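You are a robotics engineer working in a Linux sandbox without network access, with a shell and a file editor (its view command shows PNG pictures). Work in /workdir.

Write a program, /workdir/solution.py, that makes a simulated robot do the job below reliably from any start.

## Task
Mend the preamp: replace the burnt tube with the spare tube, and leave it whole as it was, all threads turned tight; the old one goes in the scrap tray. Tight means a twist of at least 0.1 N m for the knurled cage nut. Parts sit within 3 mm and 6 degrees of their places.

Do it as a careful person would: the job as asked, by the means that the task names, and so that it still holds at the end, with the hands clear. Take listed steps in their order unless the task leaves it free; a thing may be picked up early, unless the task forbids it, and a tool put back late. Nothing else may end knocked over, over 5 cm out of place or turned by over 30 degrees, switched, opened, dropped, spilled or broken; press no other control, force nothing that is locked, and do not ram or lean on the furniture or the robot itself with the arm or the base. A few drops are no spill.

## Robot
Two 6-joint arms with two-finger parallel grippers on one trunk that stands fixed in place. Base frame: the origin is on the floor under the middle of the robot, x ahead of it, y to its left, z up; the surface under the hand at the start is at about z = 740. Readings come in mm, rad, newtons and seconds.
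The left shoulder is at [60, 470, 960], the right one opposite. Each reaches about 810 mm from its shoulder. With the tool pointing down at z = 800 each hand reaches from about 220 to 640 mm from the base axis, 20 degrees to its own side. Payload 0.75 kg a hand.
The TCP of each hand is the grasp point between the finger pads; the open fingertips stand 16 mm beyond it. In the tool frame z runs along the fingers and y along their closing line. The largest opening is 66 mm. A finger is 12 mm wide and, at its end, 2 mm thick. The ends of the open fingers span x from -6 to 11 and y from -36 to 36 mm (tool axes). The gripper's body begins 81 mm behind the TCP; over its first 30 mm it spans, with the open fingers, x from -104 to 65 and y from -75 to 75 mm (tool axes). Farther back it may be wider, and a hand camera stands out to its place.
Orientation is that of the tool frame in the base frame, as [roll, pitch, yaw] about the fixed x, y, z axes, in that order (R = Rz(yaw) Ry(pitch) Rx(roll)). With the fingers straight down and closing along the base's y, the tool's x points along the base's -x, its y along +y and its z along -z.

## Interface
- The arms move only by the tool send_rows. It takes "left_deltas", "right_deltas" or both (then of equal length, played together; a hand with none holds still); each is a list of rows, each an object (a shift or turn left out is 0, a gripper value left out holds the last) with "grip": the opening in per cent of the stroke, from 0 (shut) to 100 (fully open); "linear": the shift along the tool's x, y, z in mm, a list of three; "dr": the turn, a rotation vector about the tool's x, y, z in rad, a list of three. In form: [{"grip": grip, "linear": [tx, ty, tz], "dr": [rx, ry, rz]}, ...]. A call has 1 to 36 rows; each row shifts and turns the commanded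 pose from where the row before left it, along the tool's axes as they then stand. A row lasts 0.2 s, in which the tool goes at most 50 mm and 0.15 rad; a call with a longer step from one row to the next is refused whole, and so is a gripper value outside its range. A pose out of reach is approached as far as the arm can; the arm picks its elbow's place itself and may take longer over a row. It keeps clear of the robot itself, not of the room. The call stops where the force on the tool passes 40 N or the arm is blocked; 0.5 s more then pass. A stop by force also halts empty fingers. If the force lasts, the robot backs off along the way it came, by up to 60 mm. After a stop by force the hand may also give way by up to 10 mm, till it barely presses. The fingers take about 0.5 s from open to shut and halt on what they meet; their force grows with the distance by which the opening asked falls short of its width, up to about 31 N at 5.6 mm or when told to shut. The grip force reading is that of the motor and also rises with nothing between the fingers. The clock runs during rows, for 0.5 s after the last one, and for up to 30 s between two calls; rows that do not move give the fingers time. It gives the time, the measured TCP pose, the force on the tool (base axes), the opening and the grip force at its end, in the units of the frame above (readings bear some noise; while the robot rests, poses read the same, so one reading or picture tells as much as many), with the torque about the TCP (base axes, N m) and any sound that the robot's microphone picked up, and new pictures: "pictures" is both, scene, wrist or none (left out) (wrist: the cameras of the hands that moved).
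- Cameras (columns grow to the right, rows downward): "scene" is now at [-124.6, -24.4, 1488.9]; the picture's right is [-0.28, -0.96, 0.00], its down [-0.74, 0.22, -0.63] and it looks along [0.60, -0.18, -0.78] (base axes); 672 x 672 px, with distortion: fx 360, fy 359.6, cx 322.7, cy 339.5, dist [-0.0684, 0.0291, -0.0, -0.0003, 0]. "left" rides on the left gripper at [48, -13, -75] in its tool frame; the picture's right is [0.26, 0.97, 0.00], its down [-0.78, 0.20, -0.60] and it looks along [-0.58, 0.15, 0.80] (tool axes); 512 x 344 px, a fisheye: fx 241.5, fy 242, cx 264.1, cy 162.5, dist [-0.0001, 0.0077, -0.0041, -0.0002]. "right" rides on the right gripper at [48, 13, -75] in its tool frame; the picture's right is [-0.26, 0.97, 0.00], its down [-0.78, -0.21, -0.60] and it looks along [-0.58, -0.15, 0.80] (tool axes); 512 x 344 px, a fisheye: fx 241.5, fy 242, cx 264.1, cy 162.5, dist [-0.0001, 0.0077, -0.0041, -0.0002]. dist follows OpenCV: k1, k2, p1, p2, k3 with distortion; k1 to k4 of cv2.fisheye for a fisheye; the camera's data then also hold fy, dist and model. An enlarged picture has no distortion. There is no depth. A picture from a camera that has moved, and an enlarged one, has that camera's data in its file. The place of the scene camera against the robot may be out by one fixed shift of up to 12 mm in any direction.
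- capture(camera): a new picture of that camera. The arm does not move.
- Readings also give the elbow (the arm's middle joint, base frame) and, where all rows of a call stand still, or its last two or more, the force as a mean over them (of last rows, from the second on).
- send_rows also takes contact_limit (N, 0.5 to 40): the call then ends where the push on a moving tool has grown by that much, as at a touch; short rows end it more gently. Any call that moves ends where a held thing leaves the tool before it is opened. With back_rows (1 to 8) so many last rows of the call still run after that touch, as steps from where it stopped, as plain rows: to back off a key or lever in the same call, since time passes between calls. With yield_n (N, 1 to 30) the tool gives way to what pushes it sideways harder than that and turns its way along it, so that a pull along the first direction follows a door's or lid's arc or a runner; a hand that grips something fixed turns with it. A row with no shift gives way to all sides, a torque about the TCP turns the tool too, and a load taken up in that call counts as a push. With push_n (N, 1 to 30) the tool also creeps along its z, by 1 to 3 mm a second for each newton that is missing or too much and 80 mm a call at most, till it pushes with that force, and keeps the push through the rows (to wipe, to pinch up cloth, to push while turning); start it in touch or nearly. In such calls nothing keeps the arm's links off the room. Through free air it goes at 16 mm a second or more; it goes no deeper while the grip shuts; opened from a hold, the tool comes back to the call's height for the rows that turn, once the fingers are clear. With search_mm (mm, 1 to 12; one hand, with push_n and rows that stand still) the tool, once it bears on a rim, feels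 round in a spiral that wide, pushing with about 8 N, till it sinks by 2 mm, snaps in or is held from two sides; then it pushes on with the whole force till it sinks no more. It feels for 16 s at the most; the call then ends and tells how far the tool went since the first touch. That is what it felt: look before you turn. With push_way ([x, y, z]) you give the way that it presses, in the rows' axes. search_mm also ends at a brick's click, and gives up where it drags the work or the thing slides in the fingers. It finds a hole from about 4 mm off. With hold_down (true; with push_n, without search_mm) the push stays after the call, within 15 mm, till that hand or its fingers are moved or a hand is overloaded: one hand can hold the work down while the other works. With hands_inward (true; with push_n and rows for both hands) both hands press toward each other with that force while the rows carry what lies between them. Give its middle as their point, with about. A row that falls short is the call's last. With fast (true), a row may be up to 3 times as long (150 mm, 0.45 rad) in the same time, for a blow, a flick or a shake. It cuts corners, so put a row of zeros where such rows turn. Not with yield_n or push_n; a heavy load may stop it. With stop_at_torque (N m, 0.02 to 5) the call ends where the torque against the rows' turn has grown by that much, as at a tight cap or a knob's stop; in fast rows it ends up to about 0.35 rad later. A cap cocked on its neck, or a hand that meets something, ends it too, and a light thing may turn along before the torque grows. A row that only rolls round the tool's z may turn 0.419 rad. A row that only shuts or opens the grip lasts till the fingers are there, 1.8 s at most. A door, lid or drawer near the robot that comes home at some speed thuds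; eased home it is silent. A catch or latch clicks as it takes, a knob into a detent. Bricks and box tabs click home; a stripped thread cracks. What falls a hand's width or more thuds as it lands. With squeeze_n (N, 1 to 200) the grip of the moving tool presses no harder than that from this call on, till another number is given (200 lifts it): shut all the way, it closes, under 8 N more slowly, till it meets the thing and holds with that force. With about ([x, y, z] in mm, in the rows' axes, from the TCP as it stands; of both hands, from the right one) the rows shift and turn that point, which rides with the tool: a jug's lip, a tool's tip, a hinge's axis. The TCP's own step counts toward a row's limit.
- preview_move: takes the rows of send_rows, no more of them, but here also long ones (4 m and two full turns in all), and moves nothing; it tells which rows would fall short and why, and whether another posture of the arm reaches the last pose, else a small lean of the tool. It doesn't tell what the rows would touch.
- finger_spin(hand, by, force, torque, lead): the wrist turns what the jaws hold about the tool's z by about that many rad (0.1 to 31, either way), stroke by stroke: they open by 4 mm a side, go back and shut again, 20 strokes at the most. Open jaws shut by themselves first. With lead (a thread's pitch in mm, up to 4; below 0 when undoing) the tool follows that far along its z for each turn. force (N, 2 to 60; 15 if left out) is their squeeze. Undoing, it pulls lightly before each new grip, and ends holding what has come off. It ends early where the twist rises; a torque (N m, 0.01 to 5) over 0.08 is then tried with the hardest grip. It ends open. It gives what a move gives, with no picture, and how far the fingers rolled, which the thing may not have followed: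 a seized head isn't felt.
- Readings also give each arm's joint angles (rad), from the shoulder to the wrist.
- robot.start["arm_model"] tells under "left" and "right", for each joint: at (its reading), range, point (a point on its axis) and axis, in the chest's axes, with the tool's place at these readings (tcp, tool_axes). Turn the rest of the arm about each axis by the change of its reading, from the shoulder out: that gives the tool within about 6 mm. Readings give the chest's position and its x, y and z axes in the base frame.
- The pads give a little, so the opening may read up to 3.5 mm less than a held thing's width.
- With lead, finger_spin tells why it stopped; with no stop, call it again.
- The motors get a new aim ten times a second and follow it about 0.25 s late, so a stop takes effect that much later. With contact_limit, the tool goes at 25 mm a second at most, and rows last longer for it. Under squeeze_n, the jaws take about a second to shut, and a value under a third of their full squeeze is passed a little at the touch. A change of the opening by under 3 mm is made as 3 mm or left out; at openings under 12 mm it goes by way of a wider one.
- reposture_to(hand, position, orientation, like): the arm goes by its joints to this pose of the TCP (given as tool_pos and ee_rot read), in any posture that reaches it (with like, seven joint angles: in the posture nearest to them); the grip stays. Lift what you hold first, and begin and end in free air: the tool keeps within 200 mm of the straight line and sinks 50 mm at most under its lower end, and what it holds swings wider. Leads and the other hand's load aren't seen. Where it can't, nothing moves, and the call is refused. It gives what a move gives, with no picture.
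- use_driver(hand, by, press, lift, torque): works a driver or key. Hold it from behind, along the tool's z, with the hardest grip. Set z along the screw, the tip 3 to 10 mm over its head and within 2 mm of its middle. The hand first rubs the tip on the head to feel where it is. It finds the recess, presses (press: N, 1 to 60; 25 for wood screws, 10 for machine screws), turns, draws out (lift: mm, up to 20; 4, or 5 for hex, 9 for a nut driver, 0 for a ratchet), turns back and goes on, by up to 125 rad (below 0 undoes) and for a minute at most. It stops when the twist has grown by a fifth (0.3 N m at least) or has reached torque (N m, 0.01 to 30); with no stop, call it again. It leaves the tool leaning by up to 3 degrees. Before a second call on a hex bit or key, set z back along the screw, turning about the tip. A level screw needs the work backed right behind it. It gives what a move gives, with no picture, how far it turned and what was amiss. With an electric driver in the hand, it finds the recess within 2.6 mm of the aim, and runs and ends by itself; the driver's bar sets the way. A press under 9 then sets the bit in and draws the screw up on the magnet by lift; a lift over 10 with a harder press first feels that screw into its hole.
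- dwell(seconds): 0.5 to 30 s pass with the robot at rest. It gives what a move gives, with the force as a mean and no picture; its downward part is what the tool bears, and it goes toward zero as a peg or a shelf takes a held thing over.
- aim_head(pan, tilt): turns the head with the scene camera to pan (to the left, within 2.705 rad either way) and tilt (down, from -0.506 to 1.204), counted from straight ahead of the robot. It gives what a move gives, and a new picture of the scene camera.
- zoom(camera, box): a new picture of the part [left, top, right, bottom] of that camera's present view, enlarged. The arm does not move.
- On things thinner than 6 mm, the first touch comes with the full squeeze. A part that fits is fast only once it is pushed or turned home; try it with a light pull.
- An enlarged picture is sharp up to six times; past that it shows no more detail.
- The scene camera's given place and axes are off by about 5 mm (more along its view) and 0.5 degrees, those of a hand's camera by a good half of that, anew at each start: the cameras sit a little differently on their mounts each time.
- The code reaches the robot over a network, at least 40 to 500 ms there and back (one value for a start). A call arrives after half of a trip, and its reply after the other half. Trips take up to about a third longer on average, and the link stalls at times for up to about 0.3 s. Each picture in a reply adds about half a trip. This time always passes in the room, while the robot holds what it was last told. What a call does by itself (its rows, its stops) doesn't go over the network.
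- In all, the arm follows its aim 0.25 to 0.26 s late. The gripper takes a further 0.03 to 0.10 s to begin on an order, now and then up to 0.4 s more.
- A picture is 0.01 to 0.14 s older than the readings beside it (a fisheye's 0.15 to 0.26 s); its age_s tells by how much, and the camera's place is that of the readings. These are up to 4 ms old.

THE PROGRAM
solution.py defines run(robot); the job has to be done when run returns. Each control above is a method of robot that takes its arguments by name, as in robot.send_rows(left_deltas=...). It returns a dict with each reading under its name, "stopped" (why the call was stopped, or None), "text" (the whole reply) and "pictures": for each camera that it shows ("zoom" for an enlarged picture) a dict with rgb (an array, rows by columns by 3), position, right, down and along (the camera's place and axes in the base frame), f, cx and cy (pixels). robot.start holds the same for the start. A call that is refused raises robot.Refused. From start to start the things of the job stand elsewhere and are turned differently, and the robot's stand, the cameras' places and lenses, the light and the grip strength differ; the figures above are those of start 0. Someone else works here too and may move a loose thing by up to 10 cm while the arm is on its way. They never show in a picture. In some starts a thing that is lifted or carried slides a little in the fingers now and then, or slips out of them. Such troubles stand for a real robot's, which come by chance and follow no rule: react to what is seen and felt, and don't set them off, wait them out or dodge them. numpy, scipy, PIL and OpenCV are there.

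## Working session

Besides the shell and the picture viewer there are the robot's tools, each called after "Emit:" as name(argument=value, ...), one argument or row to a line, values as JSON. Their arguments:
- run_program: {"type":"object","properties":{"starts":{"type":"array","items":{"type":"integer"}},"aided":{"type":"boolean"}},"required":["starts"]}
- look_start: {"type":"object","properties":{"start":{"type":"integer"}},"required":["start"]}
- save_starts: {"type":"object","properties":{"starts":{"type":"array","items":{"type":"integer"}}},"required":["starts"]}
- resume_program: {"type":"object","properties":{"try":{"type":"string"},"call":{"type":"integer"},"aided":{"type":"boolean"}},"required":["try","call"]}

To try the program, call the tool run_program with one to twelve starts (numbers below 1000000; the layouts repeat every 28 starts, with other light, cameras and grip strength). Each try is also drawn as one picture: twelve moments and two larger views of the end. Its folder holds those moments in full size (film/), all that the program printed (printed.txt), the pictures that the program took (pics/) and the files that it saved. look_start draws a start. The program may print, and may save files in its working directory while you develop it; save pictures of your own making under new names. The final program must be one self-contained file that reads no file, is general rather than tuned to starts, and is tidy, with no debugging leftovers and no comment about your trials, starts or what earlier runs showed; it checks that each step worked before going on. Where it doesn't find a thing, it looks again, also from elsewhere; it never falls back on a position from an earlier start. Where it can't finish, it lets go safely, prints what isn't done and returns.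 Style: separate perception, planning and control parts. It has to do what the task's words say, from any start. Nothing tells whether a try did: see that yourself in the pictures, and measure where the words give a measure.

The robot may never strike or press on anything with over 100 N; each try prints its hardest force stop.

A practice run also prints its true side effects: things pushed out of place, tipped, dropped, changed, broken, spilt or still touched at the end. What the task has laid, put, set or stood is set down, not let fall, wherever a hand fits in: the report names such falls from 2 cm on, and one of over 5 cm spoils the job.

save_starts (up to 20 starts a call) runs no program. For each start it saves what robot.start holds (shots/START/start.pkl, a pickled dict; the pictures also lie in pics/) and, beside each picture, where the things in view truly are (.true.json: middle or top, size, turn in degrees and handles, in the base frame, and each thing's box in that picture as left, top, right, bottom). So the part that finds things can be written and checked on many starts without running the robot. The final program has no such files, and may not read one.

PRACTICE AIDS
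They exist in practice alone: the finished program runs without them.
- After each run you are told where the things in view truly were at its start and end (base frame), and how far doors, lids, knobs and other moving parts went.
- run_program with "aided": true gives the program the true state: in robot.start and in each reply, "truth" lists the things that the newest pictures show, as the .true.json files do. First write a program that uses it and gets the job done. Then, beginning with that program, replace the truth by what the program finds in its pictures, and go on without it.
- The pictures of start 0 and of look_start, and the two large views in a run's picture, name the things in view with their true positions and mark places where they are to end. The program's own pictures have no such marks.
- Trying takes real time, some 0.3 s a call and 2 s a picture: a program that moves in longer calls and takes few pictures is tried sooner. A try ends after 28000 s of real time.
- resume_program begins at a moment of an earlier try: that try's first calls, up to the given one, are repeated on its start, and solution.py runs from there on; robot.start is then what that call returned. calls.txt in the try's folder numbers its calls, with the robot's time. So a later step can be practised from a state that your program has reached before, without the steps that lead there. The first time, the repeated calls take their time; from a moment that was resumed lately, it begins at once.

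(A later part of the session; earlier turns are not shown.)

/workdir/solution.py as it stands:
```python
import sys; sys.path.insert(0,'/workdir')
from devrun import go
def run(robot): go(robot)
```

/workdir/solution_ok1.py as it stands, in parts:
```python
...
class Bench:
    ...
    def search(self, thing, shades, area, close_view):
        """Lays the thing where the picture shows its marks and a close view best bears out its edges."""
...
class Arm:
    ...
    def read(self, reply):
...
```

Emit:
run_program(
  starts=[22,23,24,15,25,19,205],
  aided=true,
)

```text
start 22: the program ran to its end; ended at 1117 s after 708 calls; force stops 0; side effects: none; picture: runs/051_start22/film.png
truly, at the start (base frame, mm): clamp bar middle [407.0, 60.0, 868.0], turned -90.0 degrees; tube cage middle [407.0, 60.0, 841.0], turned -90.0 degrees; left tube middle [407.0, 107.0, 830.0], turned -90.0 degrees; spare tube middle [292.0, 197.0, 754.0], turned -48.0 degrees; right tube middle [407.0, 13.0, 830.0], turned -90.0 degrees; knurled cage nut middle [407.0, 148.0, 881.0], turned -90.0 degrees; knurled cage nut middle [407.0, -28.0, 881.0], turned -90.0 degrees; burnt tube middle [407.0, 60.0, 830.0], turned -90.0 degrees; scrap tray top [427.0, -158.0, 744.0], turned -84.0 degrees; scrap tray middle [427.0, -158.0, 753.0], turned -84.0 degrees; tube preamp middle [445.0, 60.0, 811.0], turned -90.0 degrees; tube stand middle [396.0, 325.0, 749.0], turned -63.0 degrees; preamp leaflet middle [695.0, 98.0, 873.0], turned -93.0 degrees
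truly, at the end (base frame, mm): clamp bar middle [407.0, 60.0, 868.0], turned -90.0 degrees; tube cage middle [407.0, 61.0, 841.0], turned -90.0 degrees; left tube middle [407.0, 107.0, 830.0], turned -90.0 degrees; spare tube middle [406.0, 60.0, 830.0], turned 164.0 degrees; right tube middle [406.0, 13.0, 830.0], turned -90.0 degrees; knurled cage nut middle [407.0, 148.0, 881.0], turned -118.0 degrees; knurled cage nut middle [406.0, -28.0, 881.0], turned 131.0 degrees; burnt tube middle [429.0, -154.0, 758.0], turned -167.0 degrees; scrap tray top [427.0, -158.0, 744.0], turned -84.0 degrees; purple t-shirt middle [442.0, 734.0, 766.0], its own corners (two of the hem, then the upper outer ends) [[460.0, 726.0, 741.0], [426.0, 785.0, 741.0], [404.0, 821.0, 745.0], [508.0, 661.0, 741.0]], the middle of its top edge [442.0, 849.0, 741.0], 24% lying open; tube stand middle [396.0, 325.0, 749.0], turned -63.0 degrees

LEFT 0

start 23: the program ran to its end; ended at 1047 s after 763 calls; force stops 1, the hardest at 40 N; side effects: none; picture: runs/051_start23/film.png
truly, at the start (base frame, mm): clamp bar middle [407.0, 60.0, 868.0], turned -90.0 degrees; tube cage middle [407.0, 60.0, 841.0], turned -90.0 degrees; left tube middle [407.0, 107.0, 830.0], turned -90.0 degrees; spare tube middle [471.0, 243.0, 754.0], turned -115.0 degrees; right tube middle [407.0, 13.0, 830.0], turned -90.0 degrees; knurled cage nut middle [407.0, 148.0, 881.0], turned -90.0 degrees; knurled cage nut middle [407.0, -28.0, 881.0], turned -90.0 degrees; burnt tube middle [407.0, 60.0, 830.0], turned -90.0 degrees; scrap tray top [412.0, -162.0, 744.0], turned 30.0 degrees; tube preamp middle [445.0, 60.0, 811.0], turned -90.0 degrees; tube stand middle [323.0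, 282.0, 749.0], turned -81.0 degrees; scrap tray middle [412.0, -162.0, 753.0], turned 30.0 degrees; preamp leaflet middle [732.0, 146.0, 873.0], turned -106.0 degrees
truly, at the end (base frame, mm): clamp bar middle [406.0, 61.0, 868.0], turned -90.0 degrees; tube cage middle [405.0, 61.0, 841.0], turned -90.0 degrees; left tube middle [406.0, 108.0, 830.0], turned -90.0 degrees; spare tube middle [406.0, 61.0, 830.0], turned 154.0 degrees; right tube middle [406.0, 14.0, 830.0], turned -90.0 degrees; knurled cage nut middle [406.0, 149.0, 881.0], turned -20.0 degrees; knurled cage nut middle [406.0, -27.0, 881.0], turned -59.0 degrees; burnt tube middle [418.0, -168.0, 758.0], turned -95.0 degrees; scrap tray top [412.0, -162.0, 744.0], turned 30.0 degrees; purple t-shirt middle [442.0, 734.0, 766.0], its own corners (two of the hem, then the upper outer ends) [[460.0, 726.0, 741.0], [426.0, 785.0, 741.0], [404.0, 821.0, 745.0], [508.0, 661.0, 741.0]], the middle of its top edge [442.0, 849.0, 741.0], 24% lying open; tube stand middle [323.0, 282.0, 749.0], turned -81.0 degrees

LEFT 0

start 24: the program ran to its end; ended at 1132 s after 679 calls; force stops 0; side effects: none; picture: runs/051_start24/film.png
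truly, at the start (base frame, mm): clamp bar middle [407.0, -40.0, 868.0], turned -90.0 degrees; tube cage middle [407.0, -40.0, 841.0], turned -90.0 degrees; left tube middle [407.0, 7.0, 830.0], turned -90.0 degrees; spare tube middle [314.0, 225.0, 754.0], turned -60.0 degrees; right tube middle [407.0, -87.0, 830.0], turned -90.0 degrees; knurled cage nut middle [407.0, 48.0, 881.0], turned -90.0 degrees; knurled cage nut middle [407.0, -128.0, 881.0], turned -90.0 degrees; burnt tube middle [407.0, -40.0, 830.0], turned -90.0 degrees; scrap tray top [398.0, -252.0, 744.0], turned -59.0 degrees; tube stand middle [288.0, 74.0, 749.0], turned -88.0 degrees; scrap tray middle [398.0, -252.0, 753.0], turned -59.0 degrees; tube preamp middle [445.0, -40.0, 811.0], turned -90.0 degrees; preamp leaflet middle [729.0, 75.0, 873.0], turned -108.0 degrees
truly, at the end (base frame, mm): clamp bar middle [407.0, -40.0, 868.0], turned -90.0 degrees; tube cage middle [405.0, -39.0, 841.0], turned -90.0 degrees; left tube middle [406.0, 8.0, 830.0], turned -90.0 degrees; spare tube middle [406.0, -39.0, 830.0], turned 161.0 degrees; right tube middle [406.0, -86.0, 830.0], turned -90.0 degrees; knurled cage nut middle [406.0, 49.0, 881.0], turned -104.0 degrees; knurled cage nut middle [406.0, -127.0, 881.0], turned -35.0 degrees; burnt tube middle [398.0, -244.0, 758.0], turned 28.0 degrees; scrap tray top [398.0, -252.0, 744.0], turned -59.0 degrees; purple t-shirt middle [442.0, 634.0, 766.0], its own corners (two of the hem, then the upper outer ends) [[460.0, 626.0, 741.0], [426.0, 685.0, 741.0], [404.0, 721.0, 745.0], [508.0, 561.0, 741.0]], the middle of its top edge [442.0, 749.0, 741.0], 24% lying open

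LEFT 0

start 15: the program ran to its end; ended at 1130 s after 771 calls; force stops 0; side effects: none; picture: runs/051_start15/film.png
truly, at the start (base frame, mm): clamp bar middle [407.0, 10.0, 868.0], turned -90.0 degrees; tube cage middle [407.0, 10.0, 841.0], turned -90.0 degrees; left tube middle [407.0, 57.0, 830.0], turned -90.0 degrees; spare tube middle [303.0, 150.0, 754.0], turned -62.0 degrees; right tube middle [407.0, -37.0, 830.0], turned -90.0 degrees; knurled cage nut middle [407.0, 98.0, 881.0], turned -90.0 degrees; knurled cage nut middle [407.0, -78.0, 881.0], turned -90.0 degrees; burnt tube middle [407.0, 10.0, 830.0], turned -90.0 degrees; scrap tray top [557.0, -191.0, 744.0], turned -82.0 degrees; tube preamp middle [445.0, 10.0, 811.0], turned -90.0 degrees; tube stand middle [341.0, 272.0, 749.0], turned -53.0 degrees; preamp leaflet middle [690.0, 121.0, 873.0], turned -90.0 degrees; scrap tray middle [557.0, -191.0, 753.0], turned -82.0 degrees
truly, at the end (base frame, mm): clamp bar middle [407.0, 10.0, 868.0], turned -90.0 degrees; tube cage middle [407.0, 10.0, 841.0], turned -90.0 degrees; left tube middle [407.0, 57.0, 830.0], turned -90.0 degrees; spare tube middle [407.0, 10.0, 830.0], turned 154.0 degrees; right tube middle [407.0, -37.0, 830.0], turned -90.0 degrees; knurled cage nut middle [407.0, 98.0, 881.0], turned -26.0 degrees; knurled cage nut middle [407.0, -78.0, 881.0], turned -34.0 degrees; burnt tube middle [560.0, -203.0, 758.0], turned -16.0 degrees; scrap tray top [557.0, -191.0, 744.0], turned -82.0 degrees; purple t-shirt middle [442.0, 684.0, 766.0], its own corners (two of the hem, then the upper outer ends) [[460.0, 676.0, 741.0], [426.0, 735.0, 741.0], [404.0, 771.0, 745.0], [508.0,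 611.0, 741.0]], the middle of its top edge [442.0, 799.0, 741.0], 24% lying open; tube stand middle [341.0, 272.0, 749.0], turned -53.0 degrees
screw the right nut tight: the thread of the right nut does not ta
LEFT 0

start 25: the program ran to its end; ended at 1296 s after 774 calls; force stops 0; side effects: none; picture: runs/051_start25/film.png
truly, at the start (base frame, mm): clamp bar middle [407.0, 60.0, 868.0], turned -90.0 degrees; tube cage middle [407.0, 60.0, 841.0], turned -90.0 degrees; left tube middle [407.0, 107.0, 830.0], turned -90.0 degrees; spare tube middle [295.0, 371.0, 754.0], turned 21.0 degrees; right tube middle [407.0, 13.0, 830.0], turned -90.0 degrees; knurled cage nut middle [407.0, 148.0, 881.0], turned -90.0 degrees; knurled cage nut middle [407.0, -28.0, 881.0], turned -90.0 degrees; burnt tube middle [407.0, 60.0, 830.0], turned -90.0 degrees; scrap tray top [383.0, -164.0, 744.0], turned -83.0 degrees; tube preamp middle [445.0, 60.0, 811.0], turned -90.0 degrees; tube stand middle [352.0, 246.0, 749.0], turned -110.0 degrees; scrap tray middle [383.0, -164.0, 753.0], turned -83.0 degrees
truly, at the end (base frame, mm): clamp bar middle [408.0, 60.0, 868.0], turned -90.0 degrees; tube cage middle [408.0, 61.0, 841.0], turned -90.0 degrees; left tube middle [407.0, 108.0, 830.0], turned -90.0 degrees; spare tube middle [407.0, 61.0, 830.0], turned 171.0 degrees; right tube middle [407.0, 14.0, 830.0], turned -90.0 degrees; knurled cage nut middle [408.0, 149.0, 881.0], turned -33.0 degrees; knurled cage nut middle [406.0, -27.0, 881.0], turned 150.0 degrees; burnt tube middle [377.0, -158.0, 758.0], turned -154.0 degrees; scrap tray top [383.0, -164.0, 744.0], turned -83.0 degrees; purple t-shirt middle [442.0, 734.0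, 766.0], its own corners (two of the hem, then the upper outer ends) [[460.0, 726.0, 741.0], [426.0, 785.0, 741.0], [404.0, 821.0, 745.0], [508.0, 661.0, 741.0]], the middle of its top edge [442.0, 849.0, 741.0], 24% lying open
fit the clamp bar: the clamp bar is not where it was.
LEFT 0

start 19: the program ran to its end; ended at 1321 s after 768 calls; force stops 0; side effects: none; picture: runs/051_start19/film.png
truly, at the start (base frame, mm): clamp bar middle [457.0, 160.0, 868.0], turned -90.0 degrees; tube cage middle [457.0, 160.0, 841.0], turned -90.0 degrees; left tube middle [457.0, 207.0, 830.0], turned -90.0 degrees; spare tube middle [467.0, 464.0, 754.0], turned -97.0 degrees; right tube middle [457.0, 113.0, 830.0], turned -90.0 degrees; knurled cage nut middle [457.0, 248.0, 881.0], turned -90.0 degrees; knurled cage nut middle [457.0, 72.0, 881.0], turned -90.0 degrees; burnt tube middle [457.0, 160.0, 830.0], turned -90.0 degrees; scrap tray top [440.0, -87.0, 744.0], turned -81.0 degrees; scrap tray middle [440.0, -87.0, 753.0], turned -81.0 degrees; tube preamp middle [495.0, 160.0, 811.0], turned -90.0 degrees; tube stand middle [342.0, 325.0, 749.0], turned -128.0 degrees
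truly, at the end (base frame, mm): clamp bar middle [455.0, 162.0, 868.0], turned -91.0 degrees; tube cage middle [456.0, 162.0, 841.0], turned -91.0 degrees; left tube middle [456.0, 209.0, 830.0], turned -92.0 degrees; spare tube middle [455.0, 162.0, 830.0], turned 153.0 degrees; right tube middle [454.0, 115.0, 830.0], turned -92.0 degrees; knurled cage nut middle [457.0, 250.0, 881.0], turned -127.0 degrees; knurled cage nut middle [453.0, 74.0, 881.0], turned -82.0 degrees; burnt tube middle [446.0, -93.0, 758.0], turned 8.0 degrees; scrap tray top [440.0, -87.0, 744.0], turned -81.0 degrees; tube stand middle [342.0, 325.0, 749.0], turned -128.0 degrees
fit the spare tube: the spare tube has slipped out of the fingers.
LEFT 0

start 205: the program ran to its end; ended at 1442 s after 835 calls; force stops 2, the hardest at 40 N; side effects: none; picture: runs/051_start205/film.png
truly, at the start (base frame, mm): clamp bar middle [457.0, 110.0, 868.0], turned -90.0 degrees; tube cage middle [457.0, 110.0, 841.0], turned -90.0 degrees; left tube middle [457.0, 157.0, 830.0], turned -90.0 degrees; spare tube middle [351.0, 93.0, 754.0], turned -54.0 degrees; right tube middle [457.0, 63.0, 830.0], turned -90.0 degrees; knurled cage nut middle [457.0, 198.0, 881.0], turned -90.0 degrees; knurled cage nut middle [457.0, 22.0, 881.0], turned -90.0 degrees; burnt tube middle [457.0, 110.0, 830.0], turned -90.0 degrees; scrap tray top [401.0, -108.0, 744.0], turned -129.0 degrees; tube stand middle [330.0, 312.0, 749.0], turned -103.0 degrees; tube preamp middle [495.0, 110.0, 811.0], turned -90.0 degrees; scrap tray middle [401.0, -108.0, 753.0], turned -129.0 degrees
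truly, at the end (base frame, mm): clamp bar middle [452.0, 111.0, 868.0], turned -89.0 degrees; tube cage middle [453.0, 111.0, 841.0], turned -89.0 degrees; left tube middle [452.0, 158.0, 830.0], turned -89.0 degrees; spare tube middle [452.0, 111.0, 830.0], turned 157.0 degrees; right tube middle [453.0, 64.0, 830.0], turned -89.0 degrees; knurled cage nut middle [451.0, 199.0, 881.0], turned -11.0 degrees; knurled cage nut middle [454.0, 23.0, 881.0], turned 10.0 degrees; burnt tube middle [403.0, -113.0, 758.0], turned -174.0 degrees; scrap tray top [401.0, -108.0, 744.0], turned -129.0 degrees; tube stand middle [330.0, 312.0, 749.0], turned -103.0 degrees
fit the spare tube: the spare tube has slipped out of the fingers.
screw the right nut tight: the thread of the right nut does not ta
screw the right nut tight: the left hand cannot reach [452.  31. 9
LEFT 0
```

```bash
cd /workdir && cp final.py solution.py && grep -n "Setback\|=====\|stopped\|force" runs/051_start205/log.txt | cut -c1-170 | head -40; grep -n -B14 "Setback" runs/051_start25/log.txt | cut -c1-190
```

```text
1:===== orient
31:===== remove right nut
107:===== remove left nut
183:===== remove cage
202:===== remove clamp bar
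221:===== scrap
256:===== fit spare tube
271:   #330 send_rows: stopped in row 6 (left hand): the held thing left the tool; the commanded pose is now the measured one []
272:Setback while trying to fit the spare tube: the spare tube has slipped out of the fingers.
273:===== recover
278:===== find_fallen spare tube
283:===== fit spare tube
321:===== fit clamp bar
359:===== fit cage
407:===== fasten left nut
517:===== fasten right nut
548:Setback while trying to screw the right nut tight: the thread of the right nut does not take.
549:===== recover
554:===== fasten right nut
583:   #655 send_rows: stopped in row 3 (left hand): the force on the tool passed its limit at 40 N (the readings are from after the stop); the commanded pose is now the 
588:   #660 send_rows: stopped in row 7 (left hand): the arm was blocked (hand on something outside); the commanded pose is now the measured one []
590:Setback while trying to screw the right nut tight: the left hand cannot reach [452.  31. 921.].
591:===== recover
596:===== fasten right nut
615:   #695 send_rows: stopped in row 6 (left hand): the force on the tool passed its limit at 40 N (the readings are from after the stop); the commanded pose is now the 
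647:   #729 send_rows: stopped in row 5 (left hand): the torque grew by the amount asked; the commanded pose is now the measured one []
739:===== leave
296-  #344 t598 press [-0. -0. -8.] -> 1.1 open 25.0 F [-1.2  0.6 20.8]
297-  #345 t599 press_home True [-0.3 -0.2  0. ] [ 0.2 -0.1 -0.4]
298-  #347 t602 glide True miss [-0.8  1.   3.8] [-0.4 -0.4  0.2] F [ 0.3  1.2 -8.7]
299-   fit#349 register n=203 s=0.66 [-0.5 -0.1  0. ] [-0.1  0.1  0. ]
300-   fit#349 measure_seat n=26 s=0.65 [-0.6  0.2 -1.5] [ 0.5 -0.3 -0. ]
301-  #349 t603 measure_seat [-0.6  0.2 -1.5] [ 0.5 -0.3 -0. ] [spare tube: est-true [-1.4 -0.5  0.5] tilt 0.0/0 yaw -0.4/171.0 true [407.0, 60.0, 830.0]]
302-===== fit clamp bar
303-CHECKPOINT 349 call 349 t 603.1
304-  #350 t603 plan_carry clamp bar l 0.2: [412. 427. 756.] lean 20 az -60 camup e1.8 r-0.3 -> [392.  58. 879.] lean 20 az 90 camup e1.4 r0.3
305-  #352 t611 go left [412. 427. 811.] miss [-1.   0.9 -1.8] [ 0.3  0.3 -0.2] q [ 0.24  0.47  1.82 -0.28  1.12 -0.61]
306-   fit#354 lay_by_picture n=228 s=0.06 [14.7  0.2  0.6] [-0.2 -0.2  2.4]
307-   fit#354 lay_by_picture n=72 s=0.01 [-6.2 -2.   0.1] [-0.  -0.  -4.7]
308-   fit#354 register n=69 s=0.01 [-0.5 -0.2  0. ] [0. 0. 2.]
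309-  #354 t612 locate False [clamp bar: est-true [95.   8.   0.5] tilt 0.0/0 yaw -149.8/123.0 true [328.0, 430.0, 744.0]]
310:Setback while trying to fit the clamp bar: the clamp bar is not where it was.
```

```bash
cd /workdir && sed -n '529,548p;567,647p' runs/051_start205/log.txt | sed 's/; the commanded pose is now the measured one//; s/ (the readings are from after the stop)//; s/  */ /g' | grep -v "fit#" | cut -c1-150; echo; grep -B22 "^Setback" runs/051_start15/log.txt | grep -v "fit#" | sed 's/  */ /g' | cut -c1-160
```

```text
 #598 t1052 settle [ 0.3 0.4 -0.5] [-0. 0. 0.1]
 #599 t1053 clasp open 18.7 sq 33.0 [right nut: est-true [-2.9 -1.5 0. ] tilt 0.0/0 yaw 59.8/-50.0 true [476.0, 307.0, 746.0]]
 #600 t1056 glide True miss [ 0.7 0.2 -0.2] [-0.1 -0.2 0.2] F [-1.3 1. -8.7]
 #602 t1057 measure_hold True open 18.7 [right nut: est-true [-0.9 0.2 -1.9] tilt 0.5/0 yaw 37.2/-50.0 true [476.0, 307.0, 791.0]]
 #603 t1062 go left [451. 30. 930.] miss [2. 1.2 1.1] [0.1 0.1 0.2] q [0.86 0.83 0.71 0.02 1.42 2.8 ]
 #605 t1064 measure_hold True open 18.0 [right nut: est-true [-0.2 -0.8 -0.6] tilt 8.0/7 yaw 110.8/34.0 true [451.0, 24.0, 915.0]]
 #607 t1066 glide True miss [-1.2 -0. 1.4] [0.2 0.2 0.3] F [-21. 23.9 -3.5]
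 #609 t1068 measure_hold True open 18.0 [right nut: est-true [-0.9 -0.7 -0.4] tilt 7.1/6 yaw 110.9/34.0 true [457.0, 24.0, 894.0]]
 #611 t1077 go left [319. 138. 803.] miss [ 1.9 1.8 -3. ] [0. 0. 0.1] q [ 0.93 0.48 1.78 0.02 0.84 -0.12]
 #613 t1079 measure_hold True open 18.0 [right nut: est-true [-0.3 -2.4 -0.4] tilt 0.2/0 yaw -60.1/-137.0 true [320.0, 129.0, 793.0]]
 #614 t1081 glide True miss [-0.9 -1.6 -1.1] [-0.3 0.1 -0. ] F [ 2.1 -4. 4.8]
 #615 t1083 glide True miss [ 1.8 -0.7 -1.3] [-0.4 0.1 -0.2] F [-9.4 13.3 12.5]
 #617 t1086 glide True miss [0.5 0.2 2. ] [ 0. -0.1 -0.2] F [-1.2 2.7 -8.6]
Setback while trying to screw the right nut tight: the thread of the right nut does not take.
 #633 t1113 clasp open 18.5 sq 33.1 [right nut: est-true [-0.2 -2.3 0. ] tilt 0.0/0 yaw -59.7/-137.0 true [320.0, 132.0, 746.0]]
 #634 t1115 glide True miss [-1. -1.9 -1.2] [-0.4 -0.2 0.2] F [-1.3 1.4 -8.9]
 #636 t1116 measure_hold True open 18.5 [right nut: est-true [-0.2 -2.3 -1.3] tilt 0.8/0 yaw -59.9/-137.0 true [322.0, 133.0, 793.0]]
 #637 t1125 go left [451. 32. 928.] miss [0.7 0.9 3.2] [ 0.3 -0.1 -0.1] q [0.85 0.82 0.74 0.02 1.39 2.8 ]
 #639 t1126 measure_hold True open 18.2 [right nut: est-true [-0.3 0.1 0.2] tilt 7.8/7 yaw 111.4/35.0 true [453.0, 24.0, 912.0]]
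 #641 t1129 glide True miss [ 0.4 -1.7 -0.3] [-0.1 0.1 -0.2] F [-19.8 23.4 -5.4]
 #643 t1130 measure_hold True open 18.2 [right nut: est-true [-0.7 -0.2 0. ] tilt 6.3/6 yaw 111.4/35.0 true [455.0, 25.0, 895.0]]
 #651 t1140 settle [ 0.4 -0.4 -1.2] [0.3 0.5 0.2]
 #652 t1142 glide True miss [ 1.6 -0.2 -1. ] [ 0. -0.2 -0.1] F [-21. 22.2 -1.6]
 #653 t1144 press [-0. -0. -5.] -> 0.2 open 18.0 F [ 8. -8.9 18.1]
 #654 t1152 roll -5.60 -> -2.80 open 18.2 T -0.10 pos [451.37 30.58 894.29]
 #655 send_rows: stopped in row 3 (left hand): the force on the tool passed its limit at 40 N []
 #655 t1153 press [0. 0. 3.] -> 0.5 open 18.2 F [ 7.1 -7.8 1.1]
 #656 t1155 press [0. 0. 4.5] -> 0.3 open 18.2 F [ 25.2 -28.5 -1.7]
 #657 t1156 glide True miss [ 0.1 0.2 -0.1] [0.4 0.5 0.2] F [ 18.2 -23.5 17.2]
 #659 t1160 glide True miss [ 4.5 -6.6 24.6] [-2.9 -2.3 0.2] F [-11. 12.1 -5.3]
 #660 send_rows: stopped in row 7 (left hand): the arm was blocked (hand on something outside) []
 #660 t1162 roll 5.61 -> -1.30 open 29.3 T 0.08 pos [451.89 38.85 891.95]
Setback while trying to screw the right nut tight: the left hand cannot reach [452. 31. 921.].
===== recover
CHECKPOINT 660 call 660 t 1161.8
 #661 t1168 go left [ 250. 550. 1080.] miss [-24.9 -9.1 -3.4] [0.2 0.5 2.6] q [-0.38 -0.44 1.91 0.02 1.62 -0.42]
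 #665 t1171 find_preamp True [450.7 119.38 740. ] yaw 1.21 offset [-1.82 7.24 0. ] fix [-7.7 8.7 10.8] [-0.7 -0.6 0. ]
===== fasten right nut
CHECKPOINT 665 call 665 t 1170.6
 #667 t1178 go left [452. 33. 949.] miss [2.5 0.4 8.2] [-0.2 -0.3 0.9] q [0.85 0.8 0.73 0.02 1.42 2.78]
 #670 t1182 glide True miss [1.2 1.4 3.5] [ 0.1 -0.1 0. ] F [-21.8 23.2 -5.2]
 #673 t1186 glide True miss [0.9 0.3 2.1] [-0.2 -0.2 0.4] F [-6.1 6.5 2.6]
 #674 t1187 settle [ 0.6 -0. -0.4] [ 0.1 -0. 0.1]
 #674 t1187 settle [ 0.6 0. -0.4] [-0. -0.1 0.4]
 #675 t1188 clasp open 18.7 sq 33.0 [right nut: est-true [ 1. -0.5 0.1] tilt 0.0/0 yaw 0.9/-164.0 true [454.0, 24.0, 886.0]]
 #676 t1193 roll -5.59 -> -2.79 open 18.5 T -0.04 pos [451.12 31.82 893.91]
 #678 t1196 glide True miss [ 0.4 -0.1 -2.3] [ 0. -0.2 -0.5] F [ 20.7 -24.2 3.1]
 #679 t1200 roll 5.58 -> 2.79 open 29.3 T -0.00 pos [450.05 30.24 930.23]
 #680 t1201 glide True miss [ 0.3 1.6 -0.4] [ 0.5 -0.1 -0.1] F [ 3.1 -4.8 7. ]
 #683 t1205 glide True miss [0.1 0.9 1.6] [-0.1 0.3 0.4] F [-2. 3.6 3.2]
 #686 t1209 settle [-0.1 0.9 -3.9] [-0.1 0.4 -0. ]
 #693 t1218 settle [ 0.9 -0.9 2. ] [-0.6 -0.3 0.3]
 #694 t1219 clasp open 18.2 sq 33.0 [right nut: est-true [ 0.7 -0.6 0.2] tilt 0.0/0 yaw 0.8/-138.0 true [454.0, 24.0, 885.0]]
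 #695 send_rows: stopped in row 6 (left hand): the force on the tool passed its limit at 40 N []
 #695 t1221 roll -5.59 -> 1.60 open 18.5 T -0.05 pos [451.59 33.09 892.22]
 #696 t1222 wind 1.43 T 0.080 open 18.5 sq 33.2 pos [451.84 32.86 892.24]
 #697 t1224 wind 1.23 T 0.085 open 18.5 sq 33.0 pos [452.25 32.41 892.01]
 #698 t1225 wind 1.03 T 0.092 open 18.5 sq 33.1 pos [452.17 32.27 892.15]
 #699 t1227 wind 0.83 T 0.071 open 18.5 sq 33.3 pos [452.23 32.12 892.42]
 #700 t1228 wind 0.63 T 0.090 open 18.5 sq 32.6 pos [452.07 31.83 892.65]
 #701 t1230 wind 0.43 T 0.077 open 18.2 sq 32.9 pos [452.17 31.19 892.51]
 #702 t1231 wind 0.22 T 0.031 open 18.2 sq 32.7 pos [452.07 30.68 892.39]
 #703 t1233 wind 0.02 T 0.080 open 18.2 sq 33.0 pos [451.72 30.56 892.36]
 #704 t1234 wind -0.17 T 0.038 open 18.2 sq 33.4 pos [451.43 30.5 892.28]
 #705 t1236 wind -0.38 T 0.036 open 18.2 sq 33.0 pos [451.31 30.18 892.42]
 #706 t1237 wind -0.57 T 0.070 open 18.2 sq 32.8 pos [451.12 30.1 892.3 ]
 #707 t1238 wind -0.77 T 0.083 open 18.5 sq 33.1 pos [450.7 29.88 892.29]
 #708 t1240 wind -0.97 T 0.101 open 18.5 sq 33.0 pos [450.16 30.15 892.24]
 #709 t1241 wind -1.17 T 0.083 open 18.5 sq 33.0 pos [450.26 30.05 892.36]
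 #710 t1243 wind -1.37 T 0.072 open 18.7 sq 33.4 pos [449.52 30.29 892.46]
 #711 t1244 wind -1.57 T 0.072 open 18.7 sq 33.1 pos [449.25 30.37 892.29]
 #712 t1246 wind -1.77 T 0.077 open 18.7 sq 33.0 pos [449.25 30.4 892.14]
 #713 t1247 wind -1.98 T 0.070 open 18.5 sq 33.1 pos [448.8 31.1 892.06]
 #714 t1249 wind -2.18 T 0.013 open 18.5 sq 32.7 pos [448.94 31.25 891.75]
 #715 t1250 wind -2.37 T 0.058 open 18.5 sq 33.1 pos [449.14 31.38 891.74]
 #716 t1252 wind -2.58 T 0.021 open 18.2 sq 33.1 pos [449.24 31.72 891.57]
 #717 t1253 wind -2.77 T 0.107 open 18.2 sq 32.7 pos [449.28 31.95 891.59]
 #719 t1256 glide True miss [-0.9 2.6 -6.7] [ 0.5 0.5 -1.1] F [ 14.8 -17.4 -2.1]
 #720 t1260 roll 5.53 -> 2.80 open 29.3 T 0.02 pos [448.84 26.24 924.45]
 #721 t1261 glide True miss [ 4.9 0.2 10.2] [-0.7 -0.7 -0.3] F [ 16.8 -18.9 4. ]
 #724 t1265 glide True miss [-0.3 1.5 -2.3] [ 0.6 0.6 -0.1] F [ 5.9 -8. 5.3]
 #727 t1269 settle [-0.3 -0.2 -1. ] [-0.1 -0. -0. ]
 #727 t1269 settle [-0.3 -0.2 -1. ] [0. 0.1 0.2]
 #728 t1270 clasp open 18.2 sq 32.5 [right nut: est-true [ 0.9 -0.5 0.3] tilt 0.0/0 yaw 0.5/-102.0 true [453.0, 24.0, 884.0]]
 #729 send_rows: stopped in row 5 (left hand): the torque grew by the amount asked []

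 #590 t861 settle [-0.4 0. -0.7] [ 0.2 -0. 0. ]
 #591 t862 glide True miss [-0.9 -0.8 -2.5] [-0.1 0.2 -0. ] F [ 6.3 7.4 12.4]
 #592 t864 press [-0. -0. -8.] -> 0.6 open 17.9 F [ 2.9 3. 17.9]
 #593 t873 roll -5.60 -> -2.79 open 17.9 T -0.04 pos [407.35 -73.75 897.35]
 #594 t874 press [0. 0. 3.] -> 11.8 open 17.9 F [ 8.5 8.2 -2.8]
 #595 t878 roll 5.60 -> 2.79 open 17.9 T 0.04 pos [408.35 -72.36 906.94]
 #596 t878 glide True miss [ 0.3 0.8 -0.1] [-0.2 0.2 0.2] F [-13. -15.4 -2.9]
 #598 t880 measure_hold True open 17.9 [right nut: est-true [-1.9 -0.8 -2.3] tilt 2.0/3 yaw -153.2/-8.0 true [408.0, -77.0, 898.0]]
 #602 t883 settle [-0.3 -0.1 0.5] [-0.1 -0.1 0.2]
 #603 t884 glide True miss [-0.5 0.1 -1.9] [-0. 0.2 -0.1] F [ 4.8 4.9 10.9]
 #604 t886 press [-0. -0. -8.] -> 0.3 open 17.9 F [ 0. 1.1 18.4]
 #605 t893 roll -5.60 -> -2.79 open 17.9 T 0.00 pos [406.2 -73.28 897.27]
 #606 t894 press [0. 0. 3.] -> 12.2 open 17.9 F [ 4.7 5.2 -4.3]
 #607 t898 roll 5.59 -> 2.79 open 17.9 T 0.02 pos [408. -71.26 909.47]
 #608 t904 go right [ 320. -163. 802.] miss [-0.1 -1.6 -1.9] [-0.4 0.2 -0.1] q [ 0.85 0.44 1.86 0.01 0.86 -0.72]
 #610 t905 measure_hold True open 17.9 [right nut: est-true [-1.4 3.6 -1.5] tilt 0.6/1 yaw 90.1/-125.0 true [323.0, -169.0, 794.0]]
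 #611 t907 glide True miss [ 0.3 -0.5 0.4] [ 0.1 -0.1 0.3] F [0.9 0.4 5.1]
 #612 t908 glide True miss [ 0.3 0.8 -1. ] [-0.1 0.1 0. ] F [ 3.2 4.1 14.2]
 #614 t911 glide True miss [-0.3 -0.4 -1. ] [-0.1 0.1 0.1] F [-1. -1.5 -7.7]
Setback while trying to screw the right nut tight: the thread of the right nut does not take.
```

```bash
cd /workdir && cat t53.py; grep -n "wrong_way_up" -A3 src/bb_parts.py; grep -n "^NUT_FOOT\|THREAD *=\|POST_TOP *=\|POST_TOP," src/*.py | head -4; sed -n '/^class Nut/,/^class [A-MO-Z]/p' src/bb_parts.py
```

```text
import re,glob,sys
for f in sorted(glob.glob('runs/04[3-9]_*/log.txt')+glob.glob('runs/05*/log.txt')):
    if len(sys.argv)>1 and not any(a in f for a in sys.argv[1:]): continue
    txt=open(f).read(); out=[]
    for sec in re.split(r'===== ',txt):
        if not sec.startswith('fasten'): continue
        pr=re.findall(r'press \[ *-0\. +-0\. +(-[\d.]+) *\] -> (-?[\d.]+)',sec)
        tl=re.findall(r'measure_hold \w+ open [\d.]+ +\[\w+ nut: est-true \[.*?\] tilt [\d.]+/(\d+) yaw \S+ true \[([\d.]+), (-?[\d.]+), (8[89]\d|90\d)',sec)
        sb=re.findall(r'Setback.*: the (.*)\.',sec)
        out.append(f"{sec[7]}:{','.join(p[1] for p in pr)}|t{tl[0][0] if tl else ''}@{tl[0][2] if tl else ''}"+('!'+sb[0][:6] if sb else ''))
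    print(f[5:-8],' '.join(out))
187:    def wrong_way_up(self):
188-        """Its faces look alike, but only one takes the thread."""
189-        return self.tumbled and self.misses >= 3
190-
src/bb_parts.py:13:POST_Y, SOCKET_YS, PITCH, THREAD = 88.0, (-47.0, 0.0, 47.0), 1.0, 6.0
src/bb_parts.py:14:DECK, POST_TOP, TUBE_FOOT, BAR_FOOT, CAGE_FOOT, NUT_FOOT = 50.3, 143.0, 52.0, 123.0, 51.0, 135.0
class Nut(Thing):
    bulk = [Cylinder(0, 0, 9.7, (0, NUT_HEIGHT), GOLD, 0.7)]
    solids = [*bulk, *(Cylinder(0, 0, 2.6, (face - 0.05, face + 0.05), SHINY) for face in (0, NUT_HEIGHT))]
    marks = [("gold", circle(6, NUT_HEIGHT)), ("not gold", circle(20, NUT_HEIGHT / 2))]
    period, weight, width, opening, squeeze = 0.0, 0.3, 18.2, 29.0, 200
    play, topples, misses = 0.25, (-0.75, -0.55, -0.3, 0.3, 0.55, 0.75), 0

    @property
    def wrong_way_up(self):
        """Its faces look alike, but only one takes the thread."""
        return self.tumbled and self.misses >= 3


class Tube(Thing):
```

```bash
cd /workdir && cat > t54.py <<'EOF'
import re,glob,sys,collections
tot=collections.Counter()
for f in sorted(glob.glob('runs/04[6-9]_*/log.txt')+glob.glob('runs/05*/log.txt')):
    if len(sys.argv)>1 and not any(a in f for a in sys.argv[1:]): continue
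    txt=open(f).read(); out=[]
    slipped={s for s in ('left','right') if f'{s} nut has slipped' in txt}
    for sec in re.split(r'===== ',txt):
        if not sec.startswith('fasten'): continue
        side=sec.split()[1]; L=sec.split('\n'); att=[]
        for i,l in enumerate(L):
            m=re.search(r'press \[ *-0\. +-0\. +(-[\d.]+) *\] -> (-?[\d.]+)',l)
            if m:
                rest='\n'.join(L[i+1:i+7]); z=re.findall(r'roll -.* pos \[ *\S+ +\S+ +([\d.]+)',rest); up=re.findall(r'press \[0\. +0\. +[\d.]+ *\] -> (-?[\d.]+)',rest)
                ok=bool(up) and sum(map(float,up))<8
                att.append(f"{float(z[0]) if z else 0:.0f}{'+' if ok else '-'}")
                if side not in slipped: tot[len(att),ok]+=1
        sb=re.findall(r'Setback.*: the (.*)\.',sec)
        if len(att)!=1 or sb: out.append(f"{side[0]}{'*' if side in slipped else ''}:{','.join(att)}"+('!'+sb[0][:6] if sb else ''))
    if out: print(f[5:-8],' '.join(out))
print(sorted(tot.items()))
EOF
python t54.py
```

```text
046_start113 l:898-,894+
046_start115 l:898-,897-,910-!thread
046_start121 l*:!left n l*:898-,0-,890-!thread l*:896-!thread l*:
046_start88 l:897-,897-,894+
046_start94 r:0-,913-,890+
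046_start97 r*:!right  r*:893-,910-,892-,0-!thread r*:892-!thread r*: r*:!thread r*:!thread r*:0-!thread
047_start119 r:!right 
047_start122 r*:895-!right  r*:896-,893+
047_start123 l:897-,899-,895+
047_start124 r*:895-!right  r*:895-!right 
047_start125 r:892+!preamp r:
047_start141 l:!left n r:899-,899-,894+
047_start142 l:898-,893+
047_start143 r:896-,893+
048_start153 l:898-,895-,892+
048_start181 l:898-,894+ r:!right 
048_start209 r:897-,891+
051_start15 r:900-,899-,897-,897-!thread
051_start19 l:896-,894+
051_start205 r:!thread r:894+!left h r:
051_start22 l:896-,896-,892+
051_start23 r:899-,896+
051_start25 l:897-,896+ r:901-,897+
[((1, False), 18), ((1, True), 54), ((2, False), 8), ((2, True), 9), ((3, False), 2), ((3, True), 6), ((4, False), 1)]
```

```bash
cd /workdir && grep -B9 -A14 "^Setback.*slipped" runs/047_start124/log.txt | grep -v "fit#\|CHECKP" | sed 's/; the commanded pose is now the measured one//; s/  */ /g' | cut -c1-160 | head -60;  grep -B7 "^Setback.*slipped" runs/047_start122/log.txt | grep -v "fit#\|CHECKP" | sed 's/; the commanded pose is now the measured one//; s/  */ /g' | cut -c1-160 | head -30
```

```text
 #562 t826 measure_hold True open 18.2 [right nut: est-true [-1.5 0. -0.5] tilt 0.5/0 yaw 113.8/-30.0 true [457.0, 74.0, 894.0]]
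 #570 t833 settle [ 0.4 0.1 -1.3] [ 0. -0.2 0.1]
 #571 t835 glide True miss [-1.4 0.3 -3.1] [ 0.5 0.7 -0. ] F [ 17.4 -17.5 9.2]
 #572 t836 press [-0. -0. -5.] -> 3.0 open 18.2 F [-1.1 4. 9.6]
 #573 t843 roll -5.60 -> -2.79 open 18.2 T -0.01 pos [451.02 70.48 895.33]
 #574 t844 press [0. 0. 3.] -> 1.8 open 18.2 F [-13. 15.1 -21.3]
 #575 t845 press [0. 0. 3.] -> 6.9 open 18.0 F [-21.3 24.6 -21.5]
 #576 send_rows: stopped in row 3 (left hand): the held thing left the tool []
Setback while trying to screw the right nut tight: the right nut has slipped out of the fingers.
===== recover
 #578 t855 go left [ 250. 550. 1080.] miss [ 3.5 2.8 -3.1] [-0.3 0.4 0.1] q [-0.36 -0.53 1.98 -0.08 1.66 -0.37]
 #582 t857 find_preamp True [451.74 158.36 740. ] yaw 0.39 offset [-3.54 -2.45 0. ] fix [-2.9 -0.8 2.5] [ 0.1 -0.2 -0. ]
===== find_fallen right nut
 #585 t863 go left [ 462. 138. 1015.] miss [-4.3 -3.4 3. ] [-0.3 0. -0.1] q [0.57 0.41 1.22 0.29 1.27 2.08]
 #589 t867 go left [ 362. 138. 1015.] miss [-2.1 -1.7 -1.1] [-0.1 0.2 0.1] q [0.71 0.13 1.62 0.28 1.11 2.16]
 #591 pose_of_fallen ['0.99/58', '0.74/49', '0.59/54']
 #591 t868 find_fallen right nut True askew True edge False [ 2. -89. 144.] [right nut: est-true [ 0.1 -1.5 -2.2] tilt 18.7/0 yaw -145.4/10.0 true [457.0, 73.0,
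 #592 pose_of_fallen ['0.76/64', '0.89/50', '0.87/55']
 #592 t868 find_fallen right nut True askew False edge False [ 0. -88. 147.] [right nut: est-true [-1.5 -0.1 1. ] tilt 0.0/0 yaw 0.2/10.0 true [457.0, 73.0, 886
--
 #629 t920 settle [-0.8 0.6 0.7] [0.4 0.2 0.2]
 #630 t922 glide True miss [ 0.6 0.6 -0.4] [-0. 0. 0.1] F [ 3. -3. 7.8]
 #631 t923 press [-0. -0. -5.] -> 0.2 open 18.2 F [-8.8 11.1 10.3]
 #632 t930 roll -5.60 -> -2.79 open 18.2 T -0.00 pos [450.32 70.35 895.05]
 #633 t931 press [0. 0. 3.] -> 1.2 open 18.2 F [-18.4 21.1 -23.5]
 #634 t933 press [0. 0. 4.5] -> 4.1 open 18.2 F [-17.3 18.5 -22.4]
 #635 t934 press [0. 0. 4.5] -> 3.2 open 18.2 F [-12.4 13.9 -21.8]
 #636 t935 press [0. 0. 4.5] -> 2.3 open 18.2 F [ 1.4 -0.1 -17.3]
 #637 send_rows: stopped in row 3 (left hand): the held thing left the tool []
Setback while trying to screw the right nut tight: the right nut has slipped out of the fingers.
===== recover
 #639 t945 go left [ 250. 550. 1080.] miss [-0.6 3.1 -2. ] [-0.2 0.5 0.3] q [-0.36 -0.52 1.98 -0.08 1.65 -0.37]
 #643 t947 find_preamp True [451.39 158.28 740. ] yaw 0.31 offset [-3.54 -2.45 0. ] fix [-3.7 -1.3 1.6] [ 0.1 -0.3 -0. ]
===== find_fallen right nut
 #646 t953 go left [ 457. 141. 1015.] miss [-1.3 -2.2 4.3] [-0.2 -0.2 0.3] q [0.58 0.39 1.26 0.3 1.26 2.07]
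 #650 t956 go left [ 357. 141. 1015.] miss [-0. 0.8 -1.5] [-0.1 0.2 -0.3] q [0.73 0.1 1.65 0.27 1.1 2.18]
 #652 pose_of_fallen ['0.99/58', '0.75/50', '0.58/54']
 #652 t957 find_fallen right nut True askew True edge False [ 2. -90. 144.] [right nut: est-true [ 0.9 -1.6 -2.2] tilt 19.1/0 yaw 133.4/10.0 true [456.0, 73.0, 
 #653 pose_of_fallen ['0.78/64', '0.87/50', '0.87/53']
 #653 t957 find_fallen right nut True askew False edge False [ 0. -88. 147.] [right nut: est-true [-0.8 0.1 1. ] tilt 0.0/0 yaw 0.1/10.0 true [456.0, 73.0, 886.
 #521 t931 press [-0. -0. -5.] -> 0.1 open 18.1 F [-12.1 -15.9 9.9]
 #522 t938 roll -5.60 -> -2.79 open 18.1 T -0.00 pos [397.85 -29.48 895.47]
 #523 t940 press [0. 0. 3.] -> 1.9 open 18.1 F [ -7.2 -8. -16.2]
 #524 t941 press [0. 0. 3.] -> 1.6 open 18.1 F [ 0.5 0.8 -14.8]
 #525 t943 press [0. 0. 3.] -> 2.0 open 18.1 F [ 5.7 6.2 -11.5]
 #526 t944 press [0. 0. 4.5] -> 3.8 open 18.1 F [-16.3 -21.7 -22.2]
 #527 send_rows: stopped in row 1 (right hand): the held thing left the tool []
Setback while trying to screw the right nut tight: the right nut has slipped out of the fingers.
```

```bash
cd /workdir && cat > t55.py <<'EOF'
import re,glob,sys,collections
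free,held,slip=[],[],[]
for f in sorted(glob.glob('runs/04[4-9]_*/log.txt')+glob.glob('runs/05*/log.txt')):
    txt=open(f).read()
    for sec in re.split(r'===== ',txt):
        if not sec.startswith('fasten'): continue
        L=[l for l in sec.split('\n') if 'fit#' not in l]
        for i,l in enumerate(L):
            if re.search(r'press \[ *-0\. +-0\. +(-[\d.]+) *\] -> (-?[\d.]+)',l):
                j=i+1; ups=[]
                while j<len(L) and (' roll -' in L[j] or 'send_rows' in L[j] and 'left the tool' not in L[j] or 'press [0.' in L[j]):
                    m=re.search(r'press \[0\. +0\. +([\d.]+) *\] -> (-?[\d.]+).* F \[ *\S+ +\S+ +(-?[\d.]+)',L[j])
                    if m: ups.append(f"{float(m[2]):.1f}({float(m[3]):.0f})")
                    j+=1
                nxt=L[j] if j<len(L) else ''
                (slip if 'left the tool' in nxt or 'slipped' in nxt else free if ' roll ' in nxt else held).append(' '.join(ups))
key=lambda s:(len(s.split()),float(s.split('(')[0] or 0))
print('FREE',len(free),' | '.join(sorted(free,key=key)))
print('HELD',len(held),' | '.join(sorted(held,key=key)[::3]))
print('SLIP',len(slip),' | '.join(slip))
EOF
python t55.py; sed -n '/^class Thing/,/^class [A-SU-Z]/p' src/bb_parts.py | grep -n -A12 "def lose"
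```

```text
FREE 54 11.1(-8) | 11.8(-3) | 12.0(-4) | 12.2(-4) | 12.6(-3) | 13.9(-6) | 14.1(0) | 14.5(-7) | 14.9(-4) | 16.6(-7) | 3.6(-10) 12.2(-7) | 3.9(-12) 16.4(1) | 4.0(-6) 14.7(-2) | 4.4(-10) 11.8(-5) | 4.5(-7) 13.8(-2) | 4.7(-9) 7.4(-9) | 5.3(-11) 12.0(-7) | 5.5(-7) 6.3(-6) | 5.7(-6) 6.5(-6) | 5.9(-10) 15.6(-8) | 5.9(-12) 16.7(0) | 6.0(-6) 13.8(-7) | 6.5(-9) 6.8(-8) | 6.6(-6) 6.4(-6) | 6.6(-7) 8.0(-5) | 6.6(-8) 6.1(-8) | 6.7(-7) 7.8(-6) | 6.8(-5) 6.3(-7) | 7.5(-6) 7.8(-6) | 7.7(-8) 8.8(-8) | 7.7(-7) 7.2(-7) | 8.2(-6) 8.0(-7) | 8.4(-7) 8.9(-7) | 8.4(-5) 8.8(-8) | 8.6(-8) 8.3(-10) | 9.1(-5) 8.2(-4) | 9.1(-6) 9.7(-5) | 9.2(-8) 9.2(-8) | 9.3(-6) 8.9(-6) | 9.4(-6) 10.8(-4) | 9.4(-6) 10.0(-4) | 9.5(-4) 8.7(-7) | 9.7(-5) 9.2(-6) | 9.7(-7) 13.3(-0) | 9.7(-4) 7.2(-9) | 9.8(-5) 11.5(-3) | 9.9(-4) 9.5(-4) | 10.7(-9) 14.2(-0) | 10.8(-8) 13.9(-3) | 10.8(-4) 10.5(-2) | 10.9(-8) 10.4(-7) | 4.6(-4) 5.1(-5) 5.0(-7) | 4.9(-7) 6.0(-10) 6.3(-7) | 2.5(-6) 0.7(-11) 2.5(-8) 19.8(-7)
HELD 94 12.2(-4) | -0.2(-12) 0.2(-15) | -0.1(-10) 0.1(-21) | -0.1(-14) 0.4(-22) | 0.0(-17) -0.0(-18) | -0.0(-15) 0.3(-17) | -0.0(-13) 0.2(-14) | -0.0(-16) 0.1(-20) | -0.0(-15) -0.0(-18) | 0.1(-21) 0.3(-20) | 0.1(-23) -0.1(-18) | 0.1(-17) 0.1(-21) | 0.2(-17) 0.1(-18) | 0.2(-13) 0.1(-19) | 0.2(-8) 0.0(-15) | 0.2(-18) 0.2(-18) | 0.3(-8) 0.1(-10) | 0.3(-13) 0.2(-13) | 0.5(-20) 0.1(-18) | 0.6(-11) 0.5(-13) | 0.6(-16) -0.1(-17) | 0.7(-14) 0.1(-21) | 0.8(-14) 0.2(-14) | 0.8(-17) 0.0(-20) | 2.9(-10) 13.3(2) | 7.6(-5) 7.0(-6) | 10.7(-4) 12.6(0) | 0.3(-25) 3.6(-2) 0.0(-9) | 2.0(1) 0.4(-16) 0.1(-14) | 3.6(-12) 1.1(-19) 0.4(-23) | 2.7(-6) 2.0(-2) 0.5(-3) 0.7(-6) | 2.2(-13) 1.3(-1) 1.8(-1) 2.4(-21) 0.7(-6)
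SLIP 3 1.9(-16) 1.6(-15) 2.0(-12) 3.8(-22) | 1.8(-21) 6.9(-22) | 1.2(-24) 4.1(-22) 3.2(-22) 2.3(-17)
75:    def lose(self, fallen=False):
76-        self.last, self.bearer, self.place = self.frame, None, None
77-        self.fallen, self.seated, self.askew, self.on_edge = fallen, False, False, False
78-        self.tumbled |= fallen
79-
80-    def turned(self, vector):
81-        """The motion, in its own frame, that turns it about its centre."""
82-        return twist_pose(np.r_[0, 0, 0, vector], self.centre)
83-
84-
85-class Preamp(Thing):
```

```bash
cd /workdir && grep -B4 -A3 "passed its limit" runs/051_start23/log.txt | grep -v "fit#\|CHECKP" | sed 's/; the commanded pose is now the measured one//; s/  */ /g' | cut -c1-190; for f in runs/04[7-8]_*/log.txt runs/051_*/log.txt; do awk -v f=$f '/^=====/{s=$0} /passed its limit|was blocked/{getline n; print substr(f,6,14), s, "|", substr($0,index($0,"stopped"),45), "|", substr(n,1,60)}' $f; done | sed 's/  */ /g; s/stopped in //; s/=====//' | head -30; grep -A22 "===== fit spare" runs/051_start19/log.txt | grep -v "fit#\|CHECKP" | sed 's/  */ /g' | cut -c1-170 | head -14
```

```text
 #604 t826 settle [1.1 1.5 0.6] [ 0.6 -0.5 0. ]
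 #605 t828 glide True miss [-0.2 1. -1.4] [-0.2 0. 0.1] F [20.6 26.9 1.2]
 #606 t829 press [-0. -0. -6.5] -> 1.0 open 17.9 F [ 4.9 6.9 20.5]
 #607 t834 roll -5.60 -> -2.79 open 17.9 T -0.03 pos [417.62 -24.36 895.5 ]
 #608 send_rows: stopped in row 3 (right hand): the force on the tool passed its limit at 40 N (the readings are from after the stop) []
 #608 t836 press [0. 0. 3.] -> 0.3 open 17.9 F [11.8 11.7 5.3]
 #609 t837 press [0. 0. 4.5] -> 1.2 open 18.2 F [ -1. 3.4 -21.4]
 #610 t838 glide True miss [-0.4 0.3 -0.5] [-0.3 -0.3 0.5] F [21.4 27.5 -2.1]
047_start117/l  fasten right nut | row 3 (right hand): the force on t | #577 t990 press [0. 0. 4.5] -> 3.6 open 18.0 F [-7.3 -9.
047_start117/l  fasten right nut | row 3 (right hand): the force on t | #648 t1115 wind -0.29 T 0.034 open 18.2 sq 32.9 pos [410.2
047_start122/l  fasten right nut | row 3 (right hand): the force on t | #613 t1094 press [0. 0. 4.5] -> 0.0 open 18.1 F [ -7.8 -
047_start125/l  fasten right nut | row 7 (left hand): the arm was blo | #641 t941 roll 5.59 -> -1.45 open 30.0 T 0.05 pos [444.03 
047_start142/l  fasten right nut | row 10 (right hand): the force on | #627 t1023 roll -5.60 -> 0.16 open 18.0 T 0.07 pos [450.12
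048_start149/l  remove right nut | row 8 (left hand): the force on th | #132 t221 roll 5.60 -> -0.63 open 18.2 T -0.06 pos [455.92
048_start170/l  remove right nut | row 7 (right hand): the force on t | #130 t210 roll 5.60 -> -1.34 open 18.5 T -0.14 pos [449.05
048_start170/l  fasten right nut | row 3 (right hand): the force on t | #627 t1033 press [0. 0. 3.] -> -0.4 open 18.2 F [6.3 4.8 2
051_start205/l  fasten right nut | row 3 (left hand): the force on th | #655 t1153 press [0. 0. 3.] -> 0.5 open 18.2 F [ 7.1 -7.8 
051_start205/l  fasten right nut | row 7 (left hand): the arm was blo | #660 t1162 roll 5.61 -> -1.30 open 29.3 T 0.08 pos [451.89
051_start205/l  fasten right nut | row 6 (left hand): the force on th | #695 t1221 roll -5.59 -> 1.60 open 18.5 T -0.05 pos [451.5
051_start23/lo  fasten right nut | row 3 (right hand): the force on t | #608 t836 press [0. 0. 3.] -> 0.3 open 17.9 F [11.8 11.7 
===== fit spare tube
 #303 t543 search spare tube True [spare tube: est-true [ 2.7 -0.8 -0.4] tilt 92.5/91 yaw -179.1/-97.0 true [467.0, 464.0, 754.0]]
 #303 t543 plan_carry spare tube l 5.6: [455. 462. 760.] lean 17 az -137 camup e2.1 r-0.5 -> [445. 161. 842.] lean 80 az 179 camdn e2.1 r-2.0
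 #303 t543 plan_carry spare tube l 6.5: [455. 463. 761.] lean 3 az -179 camdn e2.0 r0.1 -> [391. 516. 761.] lean 3 az -30 camdn e2.2 r0.0
 #305 t556 go right [ 250. -550. 1080.] miss [-0.3 -0.4 -1.5] [-0.1 0.4 -0.2] q [-0.38 -0.48 1.97 0. 1.69 -0.4 ]
 #306 t559 go left [455. 463. 816.] miss [-0.5 0.4 -1.5] [0.3 0.2 0.3] q [-0.01 0.35 1.96 0.06 0.73 0.05]
 #308 t560 locate True [spare tube: est-true [-1.5 -1.9 -0.4] tilt 92.5/91 yaw -178.7/-97.0 true [467.0, 464.0, 754.0]]
 #309 t563 glide True miss [1.4 0.8 1.3] [ 0.3 0.1 -0.1] F [2. 1.8 5.2]
 #311 t564 locate True [spare tube: est-true [-1.6 -2.1 -0.4] tilt 92.5/91 yaw -178.5/-97.0 true [467.0, 464.0, 754.0]]
 #312 t566 glide True miss [0.8 1. 1.6] [ 0.2 -0.3 -0.5] F [-13. 1. 5.4]
 #314 t569 settle [-0.5 0.4 0.8] [ 0.1 -0. -0.1]
 #315 t570 clasp open 24.7 sq 25.8 [spare tube: est-true [-2.6 -1.1 -0.4] tilt 92.5/91 yaw -178.5/-95.0 true [468.0, 463.0, 754.0]]
 #316 t572 glide True miss [1.4 1. 0.7] [ 0.1 -0.1 0.3] F [ -3.2 0.6 -11. ]
 #318 t574 measure_hold True open 24.7 [spare tube: est-true [-1.3 -1.4 -0.6] tilt 91.6/91 yaw -178.8/-96.0 true [466.0, 462.0, 800.0]]
```

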